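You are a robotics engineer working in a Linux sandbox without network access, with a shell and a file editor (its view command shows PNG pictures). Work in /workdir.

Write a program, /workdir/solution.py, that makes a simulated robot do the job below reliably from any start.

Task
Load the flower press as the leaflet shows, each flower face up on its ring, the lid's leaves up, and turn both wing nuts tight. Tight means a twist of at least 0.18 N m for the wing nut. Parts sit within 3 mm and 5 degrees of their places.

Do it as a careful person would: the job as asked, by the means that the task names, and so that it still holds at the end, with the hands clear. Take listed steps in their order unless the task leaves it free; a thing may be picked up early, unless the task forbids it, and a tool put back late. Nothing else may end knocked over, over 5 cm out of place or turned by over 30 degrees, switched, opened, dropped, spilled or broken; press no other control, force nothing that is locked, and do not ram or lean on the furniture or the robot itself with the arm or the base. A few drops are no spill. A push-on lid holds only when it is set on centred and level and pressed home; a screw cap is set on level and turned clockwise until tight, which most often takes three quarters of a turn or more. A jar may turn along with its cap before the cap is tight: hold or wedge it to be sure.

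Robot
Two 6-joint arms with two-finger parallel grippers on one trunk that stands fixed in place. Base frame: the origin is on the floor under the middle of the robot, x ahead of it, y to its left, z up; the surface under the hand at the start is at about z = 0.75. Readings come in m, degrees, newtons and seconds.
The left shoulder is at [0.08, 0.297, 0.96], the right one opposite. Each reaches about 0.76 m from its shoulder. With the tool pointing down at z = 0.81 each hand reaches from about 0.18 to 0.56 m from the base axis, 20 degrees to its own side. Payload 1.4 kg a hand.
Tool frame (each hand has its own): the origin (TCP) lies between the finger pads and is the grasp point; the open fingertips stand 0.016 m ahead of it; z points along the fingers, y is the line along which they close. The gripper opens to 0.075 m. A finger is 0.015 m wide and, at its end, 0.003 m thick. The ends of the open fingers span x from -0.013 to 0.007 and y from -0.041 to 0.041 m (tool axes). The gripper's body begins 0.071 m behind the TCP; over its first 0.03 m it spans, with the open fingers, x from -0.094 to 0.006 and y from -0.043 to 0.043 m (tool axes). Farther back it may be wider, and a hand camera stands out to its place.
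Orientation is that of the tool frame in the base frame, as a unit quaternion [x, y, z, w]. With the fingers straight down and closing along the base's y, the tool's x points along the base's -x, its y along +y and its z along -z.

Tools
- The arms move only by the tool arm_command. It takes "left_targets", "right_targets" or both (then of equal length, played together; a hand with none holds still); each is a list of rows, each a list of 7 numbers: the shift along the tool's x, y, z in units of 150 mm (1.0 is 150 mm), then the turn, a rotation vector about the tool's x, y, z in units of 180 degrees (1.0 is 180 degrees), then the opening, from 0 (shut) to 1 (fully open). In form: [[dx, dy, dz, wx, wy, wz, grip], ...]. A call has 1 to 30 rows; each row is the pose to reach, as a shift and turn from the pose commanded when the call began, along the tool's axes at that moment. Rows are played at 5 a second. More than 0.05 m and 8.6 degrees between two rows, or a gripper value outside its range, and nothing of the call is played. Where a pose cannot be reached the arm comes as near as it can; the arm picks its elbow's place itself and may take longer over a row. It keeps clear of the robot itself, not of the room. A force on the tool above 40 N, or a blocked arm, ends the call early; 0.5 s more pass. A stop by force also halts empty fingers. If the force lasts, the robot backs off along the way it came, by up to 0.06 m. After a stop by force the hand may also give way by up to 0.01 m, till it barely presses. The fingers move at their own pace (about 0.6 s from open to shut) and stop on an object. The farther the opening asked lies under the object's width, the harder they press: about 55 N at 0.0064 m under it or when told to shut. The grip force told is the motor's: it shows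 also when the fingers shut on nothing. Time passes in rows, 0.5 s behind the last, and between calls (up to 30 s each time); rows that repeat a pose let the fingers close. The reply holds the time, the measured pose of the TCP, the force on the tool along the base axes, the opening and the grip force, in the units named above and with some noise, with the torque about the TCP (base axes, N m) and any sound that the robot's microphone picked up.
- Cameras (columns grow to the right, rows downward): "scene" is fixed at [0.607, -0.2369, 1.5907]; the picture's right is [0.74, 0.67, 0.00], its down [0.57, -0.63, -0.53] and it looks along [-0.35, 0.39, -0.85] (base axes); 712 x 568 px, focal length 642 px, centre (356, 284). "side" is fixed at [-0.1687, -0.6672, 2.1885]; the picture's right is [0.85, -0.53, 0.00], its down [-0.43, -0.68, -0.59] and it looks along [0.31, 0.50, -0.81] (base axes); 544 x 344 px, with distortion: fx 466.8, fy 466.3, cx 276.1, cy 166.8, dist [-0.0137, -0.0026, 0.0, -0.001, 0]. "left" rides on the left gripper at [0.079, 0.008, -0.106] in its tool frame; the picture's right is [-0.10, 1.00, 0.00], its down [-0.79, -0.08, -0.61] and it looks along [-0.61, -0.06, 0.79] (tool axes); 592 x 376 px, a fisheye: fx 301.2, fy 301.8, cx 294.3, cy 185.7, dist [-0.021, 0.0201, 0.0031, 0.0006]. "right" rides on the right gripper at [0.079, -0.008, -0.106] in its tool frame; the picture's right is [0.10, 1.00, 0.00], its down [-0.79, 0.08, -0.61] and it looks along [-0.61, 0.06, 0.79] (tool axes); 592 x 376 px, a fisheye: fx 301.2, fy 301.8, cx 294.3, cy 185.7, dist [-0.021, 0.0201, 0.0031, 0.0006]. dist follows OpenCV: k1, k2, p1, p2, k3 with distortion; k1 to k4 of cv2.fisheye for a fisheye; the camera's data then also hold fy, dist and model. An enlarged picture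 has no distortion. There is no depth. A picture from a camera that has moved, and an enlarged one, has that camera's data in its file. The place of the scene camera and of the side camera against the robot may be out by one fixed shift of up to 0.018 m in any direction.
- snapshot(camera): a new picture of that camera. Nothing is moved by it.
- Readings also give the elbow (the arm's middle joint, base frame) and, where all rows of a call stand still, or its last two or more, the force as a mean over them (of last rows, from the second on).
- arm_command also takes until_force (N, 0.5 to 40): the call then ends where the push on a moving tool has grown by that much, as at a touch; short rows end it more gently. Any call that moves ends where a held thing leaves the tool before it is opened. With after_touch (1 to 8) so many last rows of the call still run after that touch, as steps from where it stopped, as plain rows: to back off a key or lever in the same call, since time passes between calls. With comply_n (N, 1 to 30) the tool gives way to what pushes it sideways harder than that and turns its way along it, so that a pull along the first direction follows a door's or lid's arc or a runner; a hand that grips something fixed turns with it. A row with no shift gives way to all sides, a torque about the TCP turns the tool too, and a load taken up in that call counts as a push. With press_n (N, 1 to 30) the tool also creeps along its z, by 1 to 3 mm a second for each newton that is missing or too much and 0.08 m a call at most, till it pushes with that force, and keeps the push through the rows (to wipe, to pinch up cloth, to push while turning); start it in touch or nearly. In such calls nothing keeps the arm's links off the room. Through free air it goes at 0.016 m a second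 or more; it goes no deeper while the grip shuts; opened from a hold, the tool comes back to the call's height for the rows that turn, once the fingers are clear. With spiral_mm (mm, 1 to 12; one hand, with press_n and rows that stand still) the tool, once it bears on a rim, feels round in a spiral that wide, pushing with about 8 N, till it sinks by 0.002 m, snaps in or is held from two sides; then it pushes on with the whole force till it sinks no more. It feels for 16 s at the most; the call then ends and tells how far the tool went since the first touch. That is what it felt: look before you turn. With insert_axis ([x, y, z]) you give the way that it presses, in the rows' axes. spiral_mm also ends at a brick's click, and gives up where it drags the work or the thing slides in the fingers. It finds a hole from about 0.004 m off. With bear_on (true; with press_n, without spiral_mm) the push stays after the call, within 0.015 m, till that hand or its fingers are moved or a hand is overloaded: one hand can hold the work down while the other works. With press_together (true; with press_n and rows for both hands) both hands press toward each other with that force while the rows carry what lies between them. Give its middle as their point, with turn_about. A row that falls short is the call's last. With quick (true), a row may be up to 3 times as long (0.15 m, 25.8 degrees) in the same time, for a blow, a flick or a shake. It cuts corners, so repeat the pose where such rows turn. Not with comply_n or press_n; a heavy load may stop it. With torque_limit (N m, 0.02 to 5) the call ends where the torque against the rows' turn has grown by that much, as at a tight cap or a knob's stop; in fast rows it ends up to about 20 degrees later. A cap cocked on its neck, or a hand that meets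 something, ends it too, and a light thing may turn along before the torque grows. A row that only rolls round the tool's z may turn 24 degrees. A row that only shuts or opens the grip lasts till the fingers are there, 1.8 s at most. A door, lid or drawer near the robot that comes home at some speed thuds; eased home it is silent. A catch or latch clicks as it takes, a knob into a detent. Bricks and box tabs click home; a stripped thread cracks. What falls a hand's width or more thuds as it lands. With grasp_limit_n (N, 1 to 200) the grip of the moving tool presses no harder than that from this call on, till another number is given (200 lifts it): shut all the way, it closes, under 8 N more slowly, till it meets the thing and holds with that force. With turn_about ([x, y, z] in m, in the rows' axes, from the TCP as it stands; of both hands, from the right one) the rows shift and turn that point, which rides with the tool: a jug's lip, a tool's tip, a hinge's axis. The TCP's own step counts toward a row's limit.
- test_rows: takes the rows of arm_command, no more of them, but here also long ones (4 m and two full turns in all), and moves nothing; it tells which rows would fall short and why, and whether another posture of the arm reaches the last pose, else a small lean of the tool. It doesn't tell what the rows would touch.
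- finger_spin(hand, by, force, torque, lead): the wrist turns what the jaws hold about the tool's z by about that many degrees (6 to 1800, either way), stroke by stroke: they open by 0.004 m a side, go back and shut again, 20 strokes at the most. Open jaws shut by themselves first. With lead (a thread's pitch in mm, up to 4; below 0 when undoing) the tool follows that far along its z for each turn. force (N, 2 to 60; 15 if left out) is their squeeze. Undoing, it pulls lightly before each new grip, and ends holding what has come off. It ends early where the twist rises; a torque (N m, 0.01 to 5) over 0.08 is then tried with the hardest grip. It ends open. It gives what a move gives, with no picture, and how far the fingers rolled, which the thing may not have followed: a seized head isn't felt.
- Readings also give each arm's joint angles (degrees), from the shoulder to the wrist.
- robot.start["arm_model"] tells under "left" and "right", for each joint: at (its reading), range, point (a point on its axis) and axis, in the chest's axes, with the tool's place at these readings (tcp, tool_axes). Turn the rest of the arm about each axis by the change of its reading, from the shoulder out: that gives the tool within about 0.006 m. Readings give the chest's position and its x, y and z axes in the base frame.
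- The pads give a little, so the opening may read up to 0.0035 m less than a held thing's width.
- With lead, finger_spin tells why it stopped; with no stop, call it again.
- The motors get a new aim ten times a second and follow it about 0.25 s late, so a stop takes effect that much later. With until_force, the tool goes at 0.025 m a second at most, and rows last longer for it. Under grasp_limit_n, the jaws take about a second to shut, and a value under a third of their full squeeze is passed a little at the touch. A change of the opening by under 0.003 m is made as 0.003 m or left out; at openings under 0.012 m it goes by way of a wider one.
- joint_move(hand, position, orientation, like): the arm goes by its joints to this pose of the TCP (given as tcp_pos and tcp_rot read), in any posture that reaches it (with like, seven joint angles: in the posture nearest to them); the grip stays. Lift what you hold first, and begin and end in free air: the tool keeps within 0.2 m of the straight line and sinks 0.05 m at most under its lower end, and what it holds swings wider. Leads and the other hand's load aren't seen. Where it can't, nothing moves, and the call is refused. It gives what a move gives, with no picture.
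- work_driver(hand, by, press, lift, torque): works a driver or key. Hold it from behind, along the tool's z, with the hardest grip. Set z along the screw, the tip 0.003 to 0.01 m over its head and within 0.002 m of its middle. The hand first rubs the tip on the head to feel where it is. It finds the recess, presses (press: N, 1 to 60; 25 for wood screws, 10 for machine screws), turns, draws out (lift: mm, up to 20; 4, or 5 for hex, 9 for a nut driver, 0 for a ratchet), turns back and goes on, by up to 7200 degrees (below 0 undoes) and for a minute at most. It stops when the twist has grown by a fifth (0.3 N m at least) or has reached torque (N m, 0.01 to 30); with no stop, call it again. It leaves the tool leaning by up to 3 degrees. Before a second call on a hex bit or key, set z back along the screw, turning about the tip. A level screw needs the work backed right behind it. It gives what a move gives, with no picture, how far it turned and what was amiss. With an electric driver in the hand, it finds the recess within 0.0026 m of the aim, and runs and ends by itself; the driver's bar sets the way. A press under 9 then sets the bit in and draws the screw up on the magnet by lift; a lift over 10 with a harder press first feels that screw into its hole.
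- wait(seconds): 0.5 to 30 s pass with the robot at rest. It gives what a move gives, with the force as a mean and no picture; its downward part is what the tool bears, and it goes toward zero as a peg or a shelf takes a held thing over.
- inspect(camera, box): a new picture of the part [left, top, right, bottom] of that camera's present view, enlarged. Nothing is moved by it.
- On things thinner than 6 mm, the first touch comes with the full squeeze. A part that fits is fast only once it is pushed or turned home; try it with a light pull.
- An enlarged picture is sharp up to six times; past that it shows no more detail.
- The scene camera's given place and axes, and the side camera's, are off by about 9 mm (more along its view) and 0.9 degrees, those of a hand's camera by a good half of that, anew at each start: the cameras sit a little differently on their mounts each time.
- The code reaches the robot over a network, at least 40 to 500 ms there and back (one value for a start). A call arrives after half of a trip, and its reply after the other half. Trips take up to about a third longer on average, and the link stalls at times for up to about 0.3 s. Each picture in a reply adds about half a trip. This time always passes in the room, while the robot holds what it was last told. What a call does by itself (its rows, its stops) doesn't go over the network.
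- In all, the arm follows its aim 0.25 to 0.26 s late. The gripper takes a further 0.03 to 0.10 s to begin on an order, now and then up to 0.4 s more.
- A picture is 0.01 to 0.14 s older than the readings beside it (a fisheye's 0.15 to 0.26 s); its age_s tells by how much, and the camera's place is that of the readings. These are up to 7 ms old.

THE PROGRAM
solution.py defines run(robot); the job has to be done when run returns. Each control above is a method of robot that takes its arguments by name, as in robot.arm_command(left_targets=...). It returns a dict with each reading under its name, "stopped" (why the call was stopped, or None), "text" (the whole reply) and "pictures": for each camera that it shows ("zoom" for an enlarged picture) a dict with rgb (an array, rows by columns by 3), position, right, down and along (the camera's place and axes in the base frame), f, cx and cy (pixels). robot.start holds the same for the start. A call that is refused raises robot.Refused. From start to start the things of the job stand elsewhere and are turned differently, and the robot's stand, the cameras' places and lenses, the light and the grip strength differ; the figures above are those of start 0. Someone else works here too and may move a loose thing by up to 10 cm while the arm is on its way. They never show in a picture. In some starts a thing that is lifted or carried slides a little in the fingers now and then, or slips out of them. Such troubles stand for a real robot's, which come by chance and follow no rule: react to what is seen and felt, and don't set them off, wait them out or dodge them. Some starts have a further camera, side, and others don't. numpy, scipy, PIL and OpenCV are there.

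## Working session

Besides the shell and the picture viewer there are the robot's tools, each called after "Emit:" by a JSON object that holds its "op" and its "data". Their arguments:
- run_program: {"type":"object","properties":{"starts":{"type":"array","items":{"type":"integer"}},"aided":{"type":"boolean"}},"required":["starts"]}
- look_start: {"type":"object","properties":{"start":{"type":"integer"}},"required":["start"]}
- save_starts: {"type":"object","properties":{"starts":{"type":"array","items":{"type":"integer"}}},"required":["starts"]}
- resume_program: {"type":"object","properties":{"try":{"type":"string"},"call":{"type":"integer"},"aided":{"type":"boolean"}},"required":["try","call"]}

Start 0 reads:
clock: 0.0
left_tcp_pos: [0.3097, 0.2489, 1.0005]
left_tcp_rot: [-0.001, 1.0, 0.0, 0.008]
left_contact_force: [0.6, 0.4, -0.4]
left_ft_torque: [-0.01, 0.0, -0.01]
left_grip_width: 0.075
left_gripper_force: 0.0
left_joint angles: [9.9, 4.9, 0.0, 94.6, 79.6, 90.2, 10.0]
left_elbow: [0.1021, 0.293, 1.2231]
right_tcp_pos: [0.2664, -0.0614, 1.0071]
right_tcp_rot: [0.001, 1.0, -0.002, 0.001]
right_contact_force: [0.3, -0.4, -0.4]
right_ft_torque: [-0.01, 0.02, -0.02]
right_grip_width: 0.075
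right_gripper_force: 0.0
right_joint angles: [43.7, 16.8, 0.0, 79.0, 84.2, 90.2, 43.7]
right_elbow: [0.1301, -0.2329, 1.213]
chest position: [-0.0001, 0.0, 0.9601]
chest axes: [[1.0, -0.0004, 0.0], [0.0004, 1.0, 0.0], [0.0, 0.0, 1.0]]
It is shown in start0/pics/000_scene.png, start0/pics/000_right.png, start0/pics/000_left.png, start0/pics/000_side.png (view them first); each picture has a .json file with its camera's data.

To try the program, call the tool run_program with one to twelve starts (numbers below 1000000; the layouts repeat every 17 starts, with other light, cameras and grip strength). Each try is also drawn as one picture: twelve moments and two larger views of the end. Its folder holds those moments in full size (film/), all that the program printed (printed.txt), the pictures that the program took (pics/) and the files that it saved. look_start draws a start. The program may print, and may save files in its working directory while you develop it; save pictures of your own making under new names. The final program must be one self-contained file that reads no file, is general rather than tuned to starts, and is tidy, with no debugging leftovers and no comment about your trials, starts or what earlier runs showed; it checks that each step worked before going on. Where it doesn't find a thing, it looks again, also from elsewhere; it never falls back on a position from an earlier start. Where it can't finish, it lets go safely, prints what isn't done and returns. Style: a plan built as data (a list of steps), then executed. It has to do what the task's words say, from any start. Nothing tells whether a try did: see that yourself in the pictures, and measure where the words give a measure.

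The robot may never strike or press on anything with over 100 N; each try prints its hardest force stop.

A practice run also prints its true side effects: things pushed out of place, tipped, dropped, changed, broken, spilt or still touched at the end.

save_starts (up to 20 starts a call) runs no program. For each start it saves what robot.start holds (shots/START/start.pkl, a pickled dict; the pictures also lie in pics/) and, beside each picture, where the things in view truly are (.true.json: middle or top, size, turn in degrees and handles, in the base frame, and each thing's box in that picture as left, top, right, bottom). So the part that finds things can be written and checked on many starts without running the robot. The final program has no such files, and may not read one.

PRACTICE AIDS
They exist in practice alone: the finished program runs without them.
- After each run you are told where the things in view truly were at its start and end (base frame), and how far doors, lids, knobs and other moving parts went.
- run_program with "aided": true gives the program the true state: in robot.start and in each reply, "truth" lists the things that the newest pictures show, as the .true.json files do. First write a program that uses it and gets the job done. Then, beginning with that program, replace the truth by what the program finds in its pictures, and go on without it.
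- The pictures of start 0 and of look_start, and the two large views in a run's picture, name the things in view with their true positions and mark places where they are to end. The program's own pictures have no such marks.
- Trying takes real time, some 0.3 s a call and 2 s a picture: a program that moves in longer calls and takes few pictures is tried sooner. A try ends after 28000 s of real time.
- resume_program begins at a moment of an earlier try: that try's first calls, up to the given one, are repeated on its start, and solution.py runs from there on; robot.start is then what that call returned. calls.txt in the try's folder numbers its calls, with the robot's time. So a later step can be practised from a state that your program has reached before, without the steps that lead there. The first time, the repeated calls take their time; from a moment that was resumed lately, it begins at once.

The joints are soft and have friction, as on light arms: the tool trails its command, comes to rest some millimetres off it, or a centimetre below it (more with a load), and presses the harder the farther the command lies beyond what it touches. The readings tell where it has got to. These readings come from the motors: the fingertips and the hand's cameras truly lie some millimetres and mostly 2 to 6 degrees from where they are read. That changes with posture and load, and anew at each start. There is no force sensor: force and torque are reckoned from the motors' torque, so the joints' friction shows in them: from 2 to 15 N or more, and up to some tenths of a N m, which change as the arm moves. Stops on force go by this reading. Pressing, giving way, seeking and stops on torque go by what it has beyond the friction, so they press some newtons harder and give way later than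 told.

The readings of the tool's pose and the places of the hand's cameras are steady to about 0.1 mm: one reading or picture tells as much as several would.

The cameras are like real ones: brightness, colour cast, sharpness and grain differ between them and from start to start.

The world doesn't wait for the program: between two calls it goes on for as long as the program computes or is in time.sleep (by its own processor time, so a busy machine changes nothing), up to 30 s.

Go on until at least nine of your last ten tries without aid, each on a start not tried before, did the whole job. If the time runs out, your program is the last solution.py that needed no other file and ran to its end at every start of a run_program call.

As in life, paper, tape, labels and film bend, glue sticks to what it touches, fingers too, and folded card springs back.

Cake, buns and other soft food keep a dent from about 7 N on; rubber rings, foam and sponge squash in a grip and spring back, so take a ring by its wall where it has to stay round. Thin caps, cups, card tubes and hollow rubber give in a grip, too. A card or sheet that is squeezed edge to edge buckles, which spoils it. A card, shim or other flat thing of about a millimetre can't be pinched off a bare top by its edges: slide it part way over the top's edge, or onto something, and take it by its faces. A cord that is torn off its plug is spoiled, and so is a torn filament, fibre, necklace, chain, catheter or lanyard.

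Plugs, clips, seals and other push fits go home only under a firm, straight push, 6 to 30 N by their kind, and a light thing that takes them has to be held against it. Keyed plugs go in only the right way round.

```bash
cd /workdir; ls -laR . | head -50; nproc; free -g; python3 -c "import numpy, scipy, cv2, PIL; print(numpy.__version__, scipy.__version__, cv2.__version__, PIL.__version__)"; python3 --version; for f in start0/pics/*.json; do echo $f; cat $f; echo; done
```

```text
.:
total 16
drwxr-xr-x  4 agent agent 4096 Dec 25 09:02 .
drwxr-xr-x 22 root  root  4096 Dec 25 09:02 ..
drwxr-xr-x  2 agent agent 4096 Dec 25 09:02 pics
drwxr-xr-x  3 agent agent 4096 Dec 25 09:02 start0

./pics:
total 8
drwxr-xr-x 2 agent agent 4096 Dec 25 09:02 .
drwxr-xr-x 4 agent agent 4096 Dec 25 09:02 ..

./start0:
total 12
drwxr-xr-x 3 agent agent 4096 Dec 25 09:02 .
drwxr-xr-x 4 agent agent 4096 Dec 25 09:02 ..
drwxr-xr-x 2 agent agent 4096 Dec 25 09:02 pics

./start0/pics:
total 1556
drwxr-xr-x 2 agent agent   4096 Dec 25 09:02 .
drwxr-xr-x 3 agent agent   4096 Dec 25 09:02 ..
-rw-r--r-- 1 agent agent    273 Jan  1  1970 000_left.json
-rw-r--r-- 1 agent agent 359577 Jan  1  1970 000_left.png
-rw-r--r-- 1 agent agent    274 Jan  1  1970 000_right.json
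-rw-r--r-- 1 agent agent 299171 Jan  1  1970 000_right.png
-rw-r--r-- 1 agent agent    197 Jan  1  1970 000_scene.json
-rw-r--r-- 1 agent agent 601647 Jan  1  1970 000_scene.png
-rw-r--r-- 1 agent agent    275 Jan  1  1970 000_side.json
-rw-r--r-- 1 agent agent 303031 Jan  1  1970 000_side.png
2
               total        used        free      shared  buff/cache   available
Mem:               3           0           3           0           0           3
Swap:              0           0           0
2.3.5 1.16.1 4.12.0 12.3.0
Python 3.13.15
start0/pics/000_left.json
{"position": [0.2277, 0.2568, 1.1053], "right": [0.0965, 0.9953, 0.0039], "down": [0.7785, -0.078, 0.6228], "along": [0.6203, -0.0571, -0.7823], "f": 301.2, "cx": 294.3, "cy": 185.7, "fy": 301.8, "dist": [-0.021, 0.0201, 0.0031, 0.0006], "model": "fisheye", "age_s": 0.164}
start0/pics/000_right.json
{"position": [0.1863, -0.0693, 1.1135], "right": [-0.0971, 0.9952, -0.0011], "down": [0.7871, 0.0775, 0.6119], "along": [0.6091, 0.0585, -0.791], "f": 301.2, "cx": 294.3, "cy": 185.7, "fy": 301.8, "dist": [-0.021, 0.0201, 0.0031, 0.0006], "model": "fisheye", "age_s": 0.195}
start0/pics/000_scene.json
{"position": [0.607, -0.2369, 1.5907], "right": [0.7438, 0.6684, 0.0], "down": [0.5664, -0.6303, -0.5309], "along": [-0.3549, 0.3949, -0.8474], "f": 642.4, "cx": 356.0, "cy": 284.0, "age_s": 0.043}
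start0/pics/000_side.json
{"position": [-0.1687, -0.6672, 2.1885], "right": [0.8456, -0.5338, 0.0], "down": [-0.4315, -0.6835, -0.5887], "along": [0.3143, 0.4978, -0.8084], "f": 466.8, "cx": 276.1, "cy": 166.8, "fy": 466.3, "dist": [-0.0137, -0.0026, 0.0, -0.001, 0], "model": "radial", "age_s": 0.03}
```

View /workdir/start0/pics/000_scene.png

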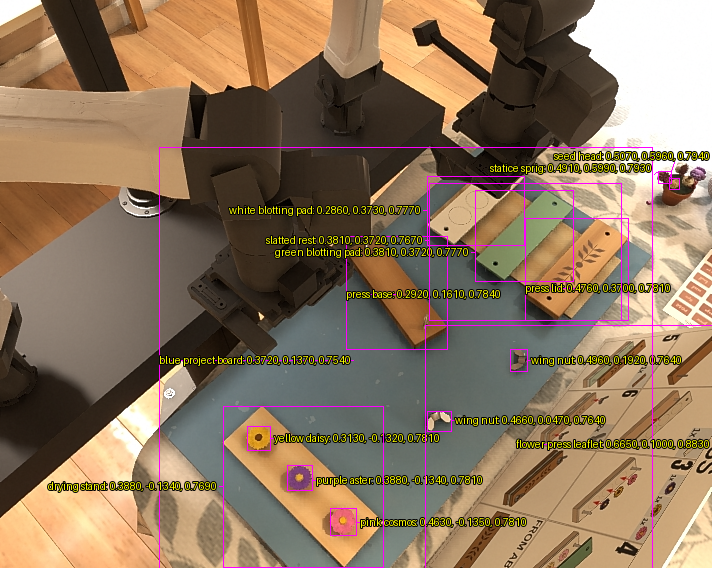

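View /workdir/start0/pics/000_right.png

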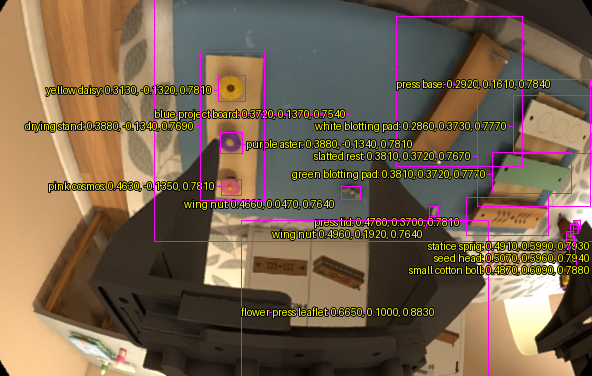

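View /workdir/start0/pics/000_left.png

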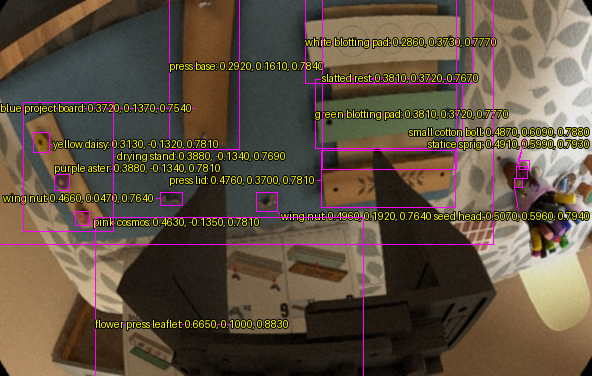

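View /workdir/start0/pics/000_side.png

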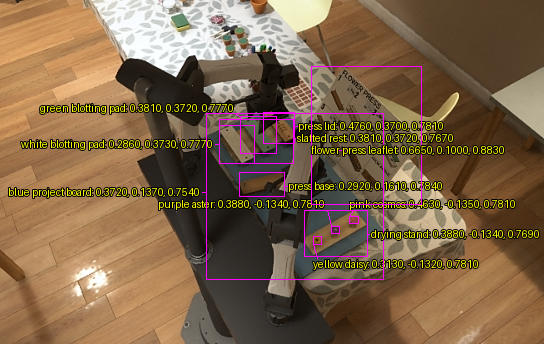

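Emit:
{"op": "save_starts", "data": {"starts": [0,1,2,3,4,5,6,7,8,9,10,11,12,13,14,15,16]}}

```text
shots/0: start.pkl, pics/000_scene.true.json, pics/000_right.true.json, pics/000_left.true.json, pics/000_side.true.json
shots/1: start.pkl, pics/000_scene.true.json, pics/000_right.true.json, pics/000_left.true.json, pics/000_side.true.json
shots/2: start.pkl, pics/000_scene.true.json, pics/000_right.true.json, pics/000_left.true.json, pics/000_side.true.json
shots/3: start.pkl, pics/000_scene.true.json, pics/000_right.true.json, pics/000_left.true.json, pics/000_side.true.json
shots/4: start.pkl, pics/000_scene.true.json, pics/000_right.true.json, pics/000_left.true.json, pics/000_side.true.json
shots/5: start.pkl, pics/000_scene.true.json, pics/000_right.true.json, pics/000_left.true.json, pics/000_side.true.json
shots/6: start.pkl, pics/000_scene.true.json, pics/000_right.true.json, pics/000_left.true.json, pics/000_side.true.json
shots/7: start.pkl, pics/000_scene.true.json, pics/000_right.true.json, pics/000_left.true.json, pics/000_side.true.json
shots/8: start.pkl, pics/000_scene.true.json, pics/000_right.true.json, pics/000_left.true.json, pics/000_side.true.json
shots/9: start.pkl, pics/000_scene.true.json, pics/000_right.true.json, pics/000_left.true.json, pics/000_side.true.json
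shots/10: start.pkl, pics/000_scene.true.json, pics/000_right.true.json, pics/000_left.true.json, pics/000_side.true.json
shots/11: start.pkl, pics/000_scene.true.json, pics/000_right.true.json, pics/000_left.true.json, pics/000_side.true.json
shots/12: start.pkl, pics/000_scene.true.json, pics/000_right.true.json, pics/000_left.true.json, pics/000_side.true.json
shots/13: start.pkl, pics/000_scene.true.json, pics/000_right.true.json, pics/000_left.true.json, pics/000_side.true.json
shots/14: start.pkl, pics/000_scene.true.json, pics/000_right.true.json, pics/000_left.true.json, pics/000_side.true.json
shots/15: start.pkl, pics/000_scene.true.json, pics/000_right.true.json, pics/000_left.true.json, pics/000_side.true.json
shots/16: start.pkl, pics/000_scene.true.json, pics/000_right.true.json, pics/000_left.true.json, pics/000_side.true.json
```

```bash
cd /workdir; ls -R shots/0; cat shots/0/pics/000_scene.true.json; python3 -c "
import pickle
s=pickle.load(open('shots/0/start.pkl','rb'))
for k,v in s.items():
    if k=='pictures':
        for c,p in v.items(): print(c,{a:(b.shape if a=='rgb' else b) for a,b in p.items()})
    else: print(k,repr(v))
"
```

```text
shots/0:
pics
start.pkl

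shots/0/pics:
000_left.json
000_left.png
000_left.true.json
000_right.json
000_right.png
000_right.true.json
000_scene.json
000_scene.png
000_scene.true.json
000_side.json
000_side.png
000_side.true.json
{"time_s": 0.0, "things": [{"name": "press base", "centre": [0.292, 0.161, 0.784], "size": [0.19, 0.056, 0.05], "yaw": 164.0, "tilt": 0, "foot_top_z": [0.759, 0.808], "box": [346, 236, 447, 349]}, {"name": "white blotting pad", "centre": [0.286, 0.373, 0.777], "size": [0.186, 0.054, 0.005], "yaw": -91.0, "tilt": 0, "foot_top_z": [0.775, 0.78], "box": [427, 176, 524, 245]}, {"name": "green blotting pad", "centre": [0.381, 0.372, 0.777], "size": [0.186, 0.054, 0.005], "yaw": -91.0, "tilt": 0, "foot_top_z": [0.775, 0.78], "box": [475, 190, 573, 281]}, {"name": "press lid", "centre": [0.476, 0.37, 0.781], "size": [0.19, 0.056, 0.012], "yaw": -91.0, "tilt": 0, "foot_top_z": [0.775, 0.787], "box": [525, 218, 628, 320]}, {"name": "pink cosmos", "centre": [0.463, -0.135, 0.781], "size": [0.03, 0.03, 0.004], "yaw": -91.0, "tilt": 0, "foot_top_z": [0.779, 0.783], "box": [330, 508, 356, 535]}, {"name": "yellow daisy", "centre": [0.313, -0.132, 0.781], "size": [0.03, 0.03, 0.004], "yaw": -91.0, "tilt": 0, "foot_top_z": [0.779, 0.783], "box": [247, 426, 270, 450]}, {"name": "purple aster", "centre": [0.388, -0.134, 0.781], "size": [0.03, 0.03, 0.004], "yaw": -91.0, "tilt": 0, "foot_top_z": [0.779, 0.783], "box": [287, 465, 312, 490]}, {"name": "wing nut", "centre": [0.466, 0.047, 0.764], "size": [0.034, 0.014, 0.02], "yaw": 68.0, "tilt": 112, "foot_top_z": [0.754, 0.774], "box": [427, 411, 451, 431]}, {"name": "wing nut", "centre": [0.496, 0.192, 0.764], "size": [0.034, 0.014, 0.02], "yaw": -67.0, "tilt": 112, "foot_top_z": [0.754, 0.774], "box": [510, 349, 527, 371]}, {"name": "slatted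 rest", "centre": [0.381, 0.372, 0.767], "size": [0.14, 0.27, 0.016], "yaw": -91.0, "tilt": 0, "foot_top_z": [0.759, 0.775], "box": [429, 183, 621, 320]}, {"name": "blue project board", "centre": [0.372, 0.137, 0.754], "size": [0.7, 0.34, 0.009], "yaw": -91.0, "tilt": 0, "foot_top_z": [0.75, 0.759], "box": [159, 147, 652, 568]}, {"name": "drying stand", "centre": [0.388, -0.134, 0.769], "size": [0.07, 0.22, 0.02], "yaw": -91.0, "tilt": 0, "foot_top_z": [0.759, 0.779], "box": [223, 406, 383, 567]}, {"name": "flower press leaflet", "centre": [0.665, 0.1, 0.883], "size": [0.42, 0.193, 0.265], "yaw": -90.0, "tilt": 0, "foot_top_z": [0.75, 1.015], "box": [425, 325, 712, 568]}, {"name": "statice sprig", "centre": [0.491, 0.599, 0.793], "size": [0.022, 0.016, 0.029], "yaw": 180.0, "tilt": 0, "foot_top_z": [0.779, 0.807], "box": [658, 171, 671, 183]}, {"name": "seed head", "centre": [0.507, 0.596, 0.794], "size": [0.014, 0.018, 0.031], "yaw": 180.0, "tilt": 0, "foot_top_z": [0.779, 0.809], "box": [669, 178, 679, 189]}, {"name": "small cotton boll", "centre": [0.487, 0.609, 0.788], "size": [0.024, 0.014, 0.019], "yaw": 180.0, "tilt": 0, "foot_top_z": [0.779, 0.798]}]}stopped None
text 'clock: 0.0\nleft_tcp_pos: [0.3097, 0.2489, 1.0005]\nleft_tcp_rot: [-0.001, 1.0, 0.0, 0.008]\nleft_contact_force: [0.6, 0.4, -0.4]\nleft_ft_torque: [-0.01, 0.0, -0.01]\nleft_grip_width: 0.075\nleft_gripper_force: 0.0\nleft_joint angles: [9.9, 4.9, 0.0, 94.6, 79.6, 90.2, 10.0]\nleft_elbow: [0.1021, 0.293, 1.2231]\nright_tcp_pos: [0.2664, -0.0614, 1.0071]\nright_tcp_rot: [0.001, 1.0, -0.002, 0.001]\nright_contact_force: [0.3, -0.4, -0.4]\nright_ft_torque: [-0.01, 0.02, -0.02]\nright_grip_width: 0.075\nright_gripper_force: 0.0\nright_joint angles: [43.7, 16.8, 0.0, 79.0, 84.2, 90.2, 43.7]\nright_elbow: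 [0.1301, -0.2329, 1.213]\nchest position: [-0.0001, 0.0, 0.9601]\nchest axes: [[1.0, -0.0004, 0.0], [0.0004, 1.0, 0.0], [0.0, 0.0, 1.0]]'
clock 0.0
left_tcp_pos [0.3097, 0.2489, 1.0005]
left_tcp_rot [-0.001, 1.0, 0.0, 0.008]
left_contact_force [0.6, 0.4, -0.4]
left_ft_torque [-0.01, 0.0, -0.01]
left_grip_width 0.075
left_gripper_force 0.0
left_joint angles [9.9, 4.9, 0.0, 94.6, 79.6, 90.2, 10.0]
left_elbow [0.1021, 0.293, 1.2231]
right_tcp_pos [0.2664, -0.0614, 1.0071]
right_tcp_rot [0.001, 1.0, -0.002, 0.001]
right_contact_force [0.3, -0.4, -0.4]
right_ft_torque [-0.01, 0.02, -0.02]
right_grip_width 0.075
right_gripper_force 0.0
right_joint angles [43.7, 16.8, 0.0, 79.0, 84.2, 90.2, 43.7]
right_elbow [0.1301, -0.2329, 1.213]
chest position [-0.0001, 0.0, 0.9601]
chest axes [[1.0, -0.0004, 0.0], [0.0004, 1.0, 0.0], [0.0, 0.0, 1.0]]
scene {'position': array([ 0.607 , -0.2369,  1.5907]), 'right': array([0.7438, 0.6684, 0.    ]), 'down': array([ 0.5664, -0.6303, -0.5309]), 'along': array([-0.3549,  0.3949, -0.8474]), 'f': 642.4, 'cx': 356.0, 'cy': 284.0, 'age_s': 0.043, 'rgb': (568, 712, 3)}
right {'position': array([ 0.1863, -0.0693,  1.1135]), 'right': array([-0.0971,  0.9952, -0.0011]), 'down': array([0.7871, 0.0775, 0.6119]), 'along': array([ 0.6091,  0.0585, -0.791 ]), 'f': 301.2, 'cx': 294.3, 'cy': 185.7, 'fy': 301.8, 'dist': array([-0.021 ,  0.0201,  0.0031,  0.0006]), 'model': 'fisheye', 'age_s': 0.195, 'rgb': (376, 592, 3)}
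left {'position': array([0.2277, 0.2568, 1.1053]), 'right': array([0.0965, 0.9953, 0.0039]), 'down': array([ 0.7785, -0.078 ,  0.6228]), 'along': array([ 0.6203, -0.0571, -0.7823]), 'f': 301.2, 'cx': 294.3, 'cy': 185.7, 'fy': 301.8, 'dist': array([-0.021 ,  0.0201,  0.0031,  0.0006]), 'model': 'fisheye', 'age_s': 0.164, 'rgb': (376, 592, 3)}
side {'position': array([-0.1687, -0.6672,  2.1885]), 'right': array([ 0.8456, -0.5338,  0.    ]), 'down': array([-0.4315, -0.6835, -0.5887]), 'along': array([ 0.3143,  0.4978, -0.8084]), 'f': 466.8, 'cx': 276.1, 'cy': 166.8, 'fy': 466.3, 'dist': array([-0.0137, -0.0026,  0.    , -0.001 ,  0.    ]), 'model': 'radial', 'age_s': 0.03, 'rgb': (344, 544, 3)}
arm_model {'left': {'at': [9.93, 4.94, 0.0, 94.62, 79.6, 90.19, 10.01], 'range': [[-148.0, 173.0], [-88.0, 118.0], [0.0, 0.0], [2.0, 175.0], [-88.0, 88.0], [2.0, 178.0], [-118.0, 118.0]], 'point': [[0.06, 0.3, -0.0409], [0.0797, 0.2965, 0.0], [0.0797, 0.2965, 0.0], [0.1021, 0.2926, 0.263], [0.3499, 0.2492, 0.2815], [0.3898, 0.2423, 0.2081], [0.3515, 0.2491, 0.1722]], 'axis': [[0.0, 0.0, -1.0], [0.1725, 0.985, 0.0], [0.0, 0.0, 0.0], [0.1725, 0.985, 0.0], [0.1725, 0.985, 0.0], [0.9849, -0.1724, 0.0146], [-0.0149, -0.0008, 0.9999]], 'slides': [False, False, False, False, False, False, False], 'tcp': [0.3094, 0.2491, 0.0406], 'tool_axes': [[-0.9999, -0.0014, -0.0149], [-0.0015, 1.0, 0.0008], [0.0149, 0.0008, -0.9999]]}, 'right': {'at': [43.68, 16.82, 0.0, 79.04, 84.22, 90.16, 43.71], 'range': [[-148.0, 173.0], [-88.0, 118.0], [0.0, 0.0], [2.0, 175.0], [-88.0, 88.0], [2.0, 178.0], [-118.0, 118.0]], 'point': [[0.06, -0.3, -0.0409], [0.0744, -0.2862, 0.0], [0.0744, -0.2862, 0.0], [0.1297, -0.2334, 0.2527], [0.3104, -0.0609, 0.2874], [0.3389, -0.0337, 0.2133], [0.3104, -0.0611, 0.1781]], 'axis':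 [[0.0, 0.0, 1.0], [-0.6906, 0.7232, 0.0], [0.0, 0.0, 0.0], [-0.6906, 0.7232, 0.0], [-0.6906, 0.7232, 0.0], [-0.7232, -0.6906, 0.0014], [0.0009, -0.0029, -1.0]], 'slides': [False, False, False, False, False, False, False], 'tcp': [0.2665, -0.0614, 0.047], 'tool_axes': [[-1.0, 0.0006, -0.0009], [0.0006, 1.0, -0.0029], [0.0009, -0.0029, -1.0]]}}
```

```bash
cd /workdir; mkdir -p dev v; cat > dev/common.py <<'E'
import pickle, json, numpy as np, cv2
from PIL import Image
def start(n): return pickle.load(open(f'/workdir/shots/{n}/start.pkl','rb'))
def truth(n):
    import glob
    T={}
    for f in sorted(glob.glob(f'/workdir/shots/{n}/pics/*.true.json')):
        for t in json.load(open(f))['things']:
            k=t['name']
            if k=='wing nut':
                T.setdefault(k,[])
                if all(t['centre']!=o['centre'] for o in T[k]): T[k].append(t)
            else: T[k]=t
    return T
def sheet(ims,cols,path,scale=1):
    h=max(i.shape[0] for i in ims); w=max(i.shape[1] for i in ims)
    rows=(len(ims)+cols-1)//cols
    S=np.zeros((rows*h,cols*w,3),np.uint8)
    for k,i in enumerate(ims):
        if i.ndim==2: i=np.dstack([i]*3)
        S[k//cols*h:k//cols*h+i.shape[0],k%cols*w:k%cols*w+i.shape[1]]=i
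    if scale!=1: S=cv2.resize(S,None,fx=scale,fy=scale,interpolation=cv2.INTER_AREA if scale<1 else cv2.INTER_CUBIC)
    Image.fromarray(S).save(path)
E
cd dev; python3 -c "
from common import *
for n in range(17):
    s=start(n);T=truth(n)
    print(n,list(s['pictures']),s['left_tcp_pos'],s['right_tcp_pos'],s['chest position'],s['pictures']['scene']['position'], s['pictures']['scene']['rgb'].shape, s['pictures']['left']['rgb'].shape,s['pictures']['left']['f'])
    for k,t in T.items():
        for u in (t if k=='wing nut' else [t]):
            print('    ',k,u['centre'],u['size'],u['yaw'],u['tilt'])
" > ../v/all.txt; head -70 ../v/all.txt; python3 -c "
from common import *
sheet([start(n)['pictures']['scene']['rgb'] for n in range(0,6)],3,'../v/s0.png')
sheet([start(n)['pictures']['scene']['rgb'] for n in range(6,12)],3,'../v/s1.png')
sheet([start(n)['pictures']['scene']['rgb'] for n in range(12,17)],3,'../v/s2.png')
"
```

```text
0 ['scene', 'right', 'left', 'side'] [0.3097, 0.2489, 1.0005] [0.2664, -0.0614, 1.0071] [-0.0001, 0.0, 0.9601] [ 0.607  -0.2369  1.5907] (568, 712, 3) (376, 592, 3) 301.2
     press base [0.292, 0.161, 0.784] [0.19, 0.056, 0.05] 164.0 0
     white blotting pad [0.286, 0.373, 0.777] [0.186, 0.054, 0.005] -91.0 0
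     green blotting pad [0.381, 0.372, 0.777] [0.186, 0.054, 0.005] -91.0 0
     press lid [0.476, 0.37, 0.781] [0.19, 0.056, 0.012] -91.0 0
     pink cosmos [0.463, -0.135, 0.781] [0.03, 0.03, 0.004] -91.0 0
     yellow daisy [0.313, -0.132, 0.781] [0.03, 0.03, 0.004] -91.0 0
     purple aster [0.388, -0.134, 0.781] [0.03, 0.03, 0.004] -91.0 0
     wing nut [0.466, 0.047, 0.764] [0.034, 0.014, 0.02] 68.0 112
     wing nut [0.496, 0.192, 0.764] [0.034, 0.014, 0.02] -67.0 112
     slatted rest [0.381, 0.372, 0.767] [0.14, 0.27, 0.016] -91.0 0
     blue project board [0.372, 0.137, 0.754] [0.7, 0.34, 0.009] -91.0 0
     drying stand [0.388, -0.134, 0.769] [0.07, 0.22, 0.02] -91.0 0
     flower press leaflet [0.665, 0.1, 0.883] [0.42, 0.193, 0.265] -90.0 0
     statice sprig [0.491, 0.599, 0.793] [0.022, 0.016, 0.029] 180.0 0
     seed head [0.507, 0.596, 0.794] [0.014, 0.018, 0.031] 180.0 0
     small cotton boll [0.487, 0.609, 0.788] [0.024, 0.014, 0.019] 180.0 0
1 ['scene', 'right', 'left', 'side'] [0.2912, 0.418, 0.9781] [0.2233, -0.5008, 1.0166] [-0.0002, 0.0001, 0.9599] [ 0.9201 -0.5281  1.576 ] (568, 712, 3) (376, 592, 3) 301.2
     press base [0.45, -0.007, 0.784] [0.19, 0.056, 0.05] -128.0 0
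     white blotting pad [0.391, 0.196, 0.777] [0.186, 0.054, 0.005] -90.0 0
     green blotting pad [0.486, 0.196, 0.777] [0.186, 0.054, 0.005] -90.0 0
     press lid [0.581, 0.195, 0.781] [0.19, 0.056, 0.012] -90.0 0
     pink cosmos [0.572, -0.31, 0.781] [0.03, 0.03, 0.004] -90.0 0
     yellow daisy [0.422, -0.309, 0.781] [0.03, 0.03, 0.004] -90.0 0
     purple aster [0.497, -0.309, 0.781] [0.03, 0.03, 0.004] -90.0 0
     wing nut [0.601, 0.022, 0.764] [0.034, 0.014, 0.02] -103.0 112
     wing nut [0.48, -0.185, 0.764] [0.034, 0.014, 0.02] 135.0 112
     statice sprig [0.591, 0.449, 0.793] [0.022, 0.016, 0.029] 180.0 0
     small cotton boll [0.587, 0.459, 0.788] [0.024, 0.014, 0.019] 180.0 0
     bunny tail [0.604, 0.473, 0.799] [0.012, 0.014, 0.04] 180.0 0
     seed head [0.606, 0.446, 0.794] [0.014, 0.018, 0.031] 180.0 0
     cotton boll [0.598, 0.487, 0.791] [0.018, 0.026, 0.025] 180.0 0
     slatted rest [0.486, 0.196, 0.767] [0.14, 0.27, 0.016] -90.0 0
     straw flower [0.62, 0.454, 0.799] [0.015, 0.014, 0.041] 180.0 0
2 ['scene', 'right', 'left', 'side'] [0.2548, 0.0961, 1.0175] [0.3107, -0.1224, 1.0035] [0.0002, 0.0, 0.96] [0.191  0.6939 1.4471] (568, 712, 3) (376, 592, 3) 301.2
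     press base [0.508, 0.015, 0.784] [0.19, 0.056, 0.05] -180.0 0
     white blotting pad [0.318, 0.328, 0.777] [0.186, 0.054, 0.005] -89.0 0
     green blotting pad [0.413, 0.33, 0.777] [0.186, 0.054, 0.005] -89.0 0
     press lid [0.508, 0.332, 0.781] [0.19, 0.056, 0.012] -89.0 0
     pink cosmos [0.513, -0.173, 0.781] [0.03, 0.03, 0.004] -89.0 0
     yellow daisy [0.363, -0.176, 0.781] [0.03, 0.03, 0.004] -89.0 0
     purple aster [0.438, -0.175, 0.781] [0.03, 0.03, 0.004] -89.0 0
     wing nut [0.596, 0.199, 0.755] [0.034, 0.014, 0.02] 88.0 112
     wing nut [0.432, 0.104, 0.764] [0.034, 0.014, 0.02] 165.0 112
     drying stand [0.438, -0.175, 0.769] [0.07, 0.22, 0.02] -89.0 0
     blue project board [0.412, 0.095, 0.754] [0.7, 0.34, 0.009] -89.0 0
     slatted rest [0.413, 0.33, 0.767] [0.14, 0.27, 0.016] -89.0 0
3 ['scene', 'right', 'left', 'side'] [0.2691, -0.0159, 0.9799] [0.2752, -0.3297, 0.9791] [0.0001, 0.0001, 0.9599] [0.7621 0.3491 1.4941] (568, 712, 3) (376, 592, 3) 301.2
     press base [0.291, -0.123, 0.784] [0.19, 0.056, 0.05] 175.0 0
     white blotting pad [0.245, 0.182, 0.777] [0.186, 0.054, 0.005] -85.0 0
     green blotting pad [0.339, 0.19, 0.777] [0.186, 0.054, 0.005] -85.0 0
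     press lid [0.434, 0.198, 0.781] [0.19, 0.056, 0.012] -85.0 0
     pink cosmos [0.471, -0.306, 0.781] [0.03, 0.03, 0.004] -85.0 0
     yellow daisy [0.321, -0.318, 0.781] [0.03, 0.03, 0.004] -85.0 0
     purple aster [0.396, -0.312, 0.781] [0.03, 0.03, 0.004] -85.0 0
     wing nut [0.451, -0.017, 0.764] [0.034, 0.014, 0.02] 165.0 112
     wing nut [0.449, -0.244, 0.764] [0.034, 0.014, 0.02] -9.0 112
     blue project board [0.354, -0.045, 0.754] [0.7, 0.34, 0.009] -85.0 0
     drying stand [0.396, -0.312, 0.769] [0.07, 0.22, 0.02] -85.0 0
     slatted rest [0.339, 0.19, 0.767] [0.14, 0.27, 0.016] -85.0 0
     flower press leaflet [0.665, -0.05, 0.883] [0.42, 0.193, 0.265] -90.0 0
4 ['scene', 'right', 'left', 'side'] [0.264, 0.0664, 0.9797] [0.2436, -0.4854, 1.0209] [-0.0002, 0.0002, 0.96] [ 0.9034 -0.3533  1.6505] (568, 712, 3) (376, 592, 3) 301.2
     press base [0.401, -0.023, 0.784] [0.19, 0.056, 0.05] 37.0 0
     white blotting pad [0.373, 0.29, 0.777] [0.186, 0.054, 0.005] -89.0 0
     green blotting pad [0.468, 0.292, 0.777] [0.186, 0.054, 0.005] -89.0 0
     press lid [0.562, 0.293, 0.781] [0.19, 0.056, 0.012] -89.0 0
     pink cosmos [0.566, -0.212, 0.781] [0.03, 0.03, 0.004] -89.0 0
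     yellow daisy [0.416, -0.214, 0.781] [0.03, 0.03, 0.004] -89.0 0
     purple aster [0.491, -0.213, 0.781] [0.03, 0.03, 0.004] -89.0 0
     wing nut [0.333, -0.172, 0.764] [0.034, 0.014, 0.02] -73.0 112
```

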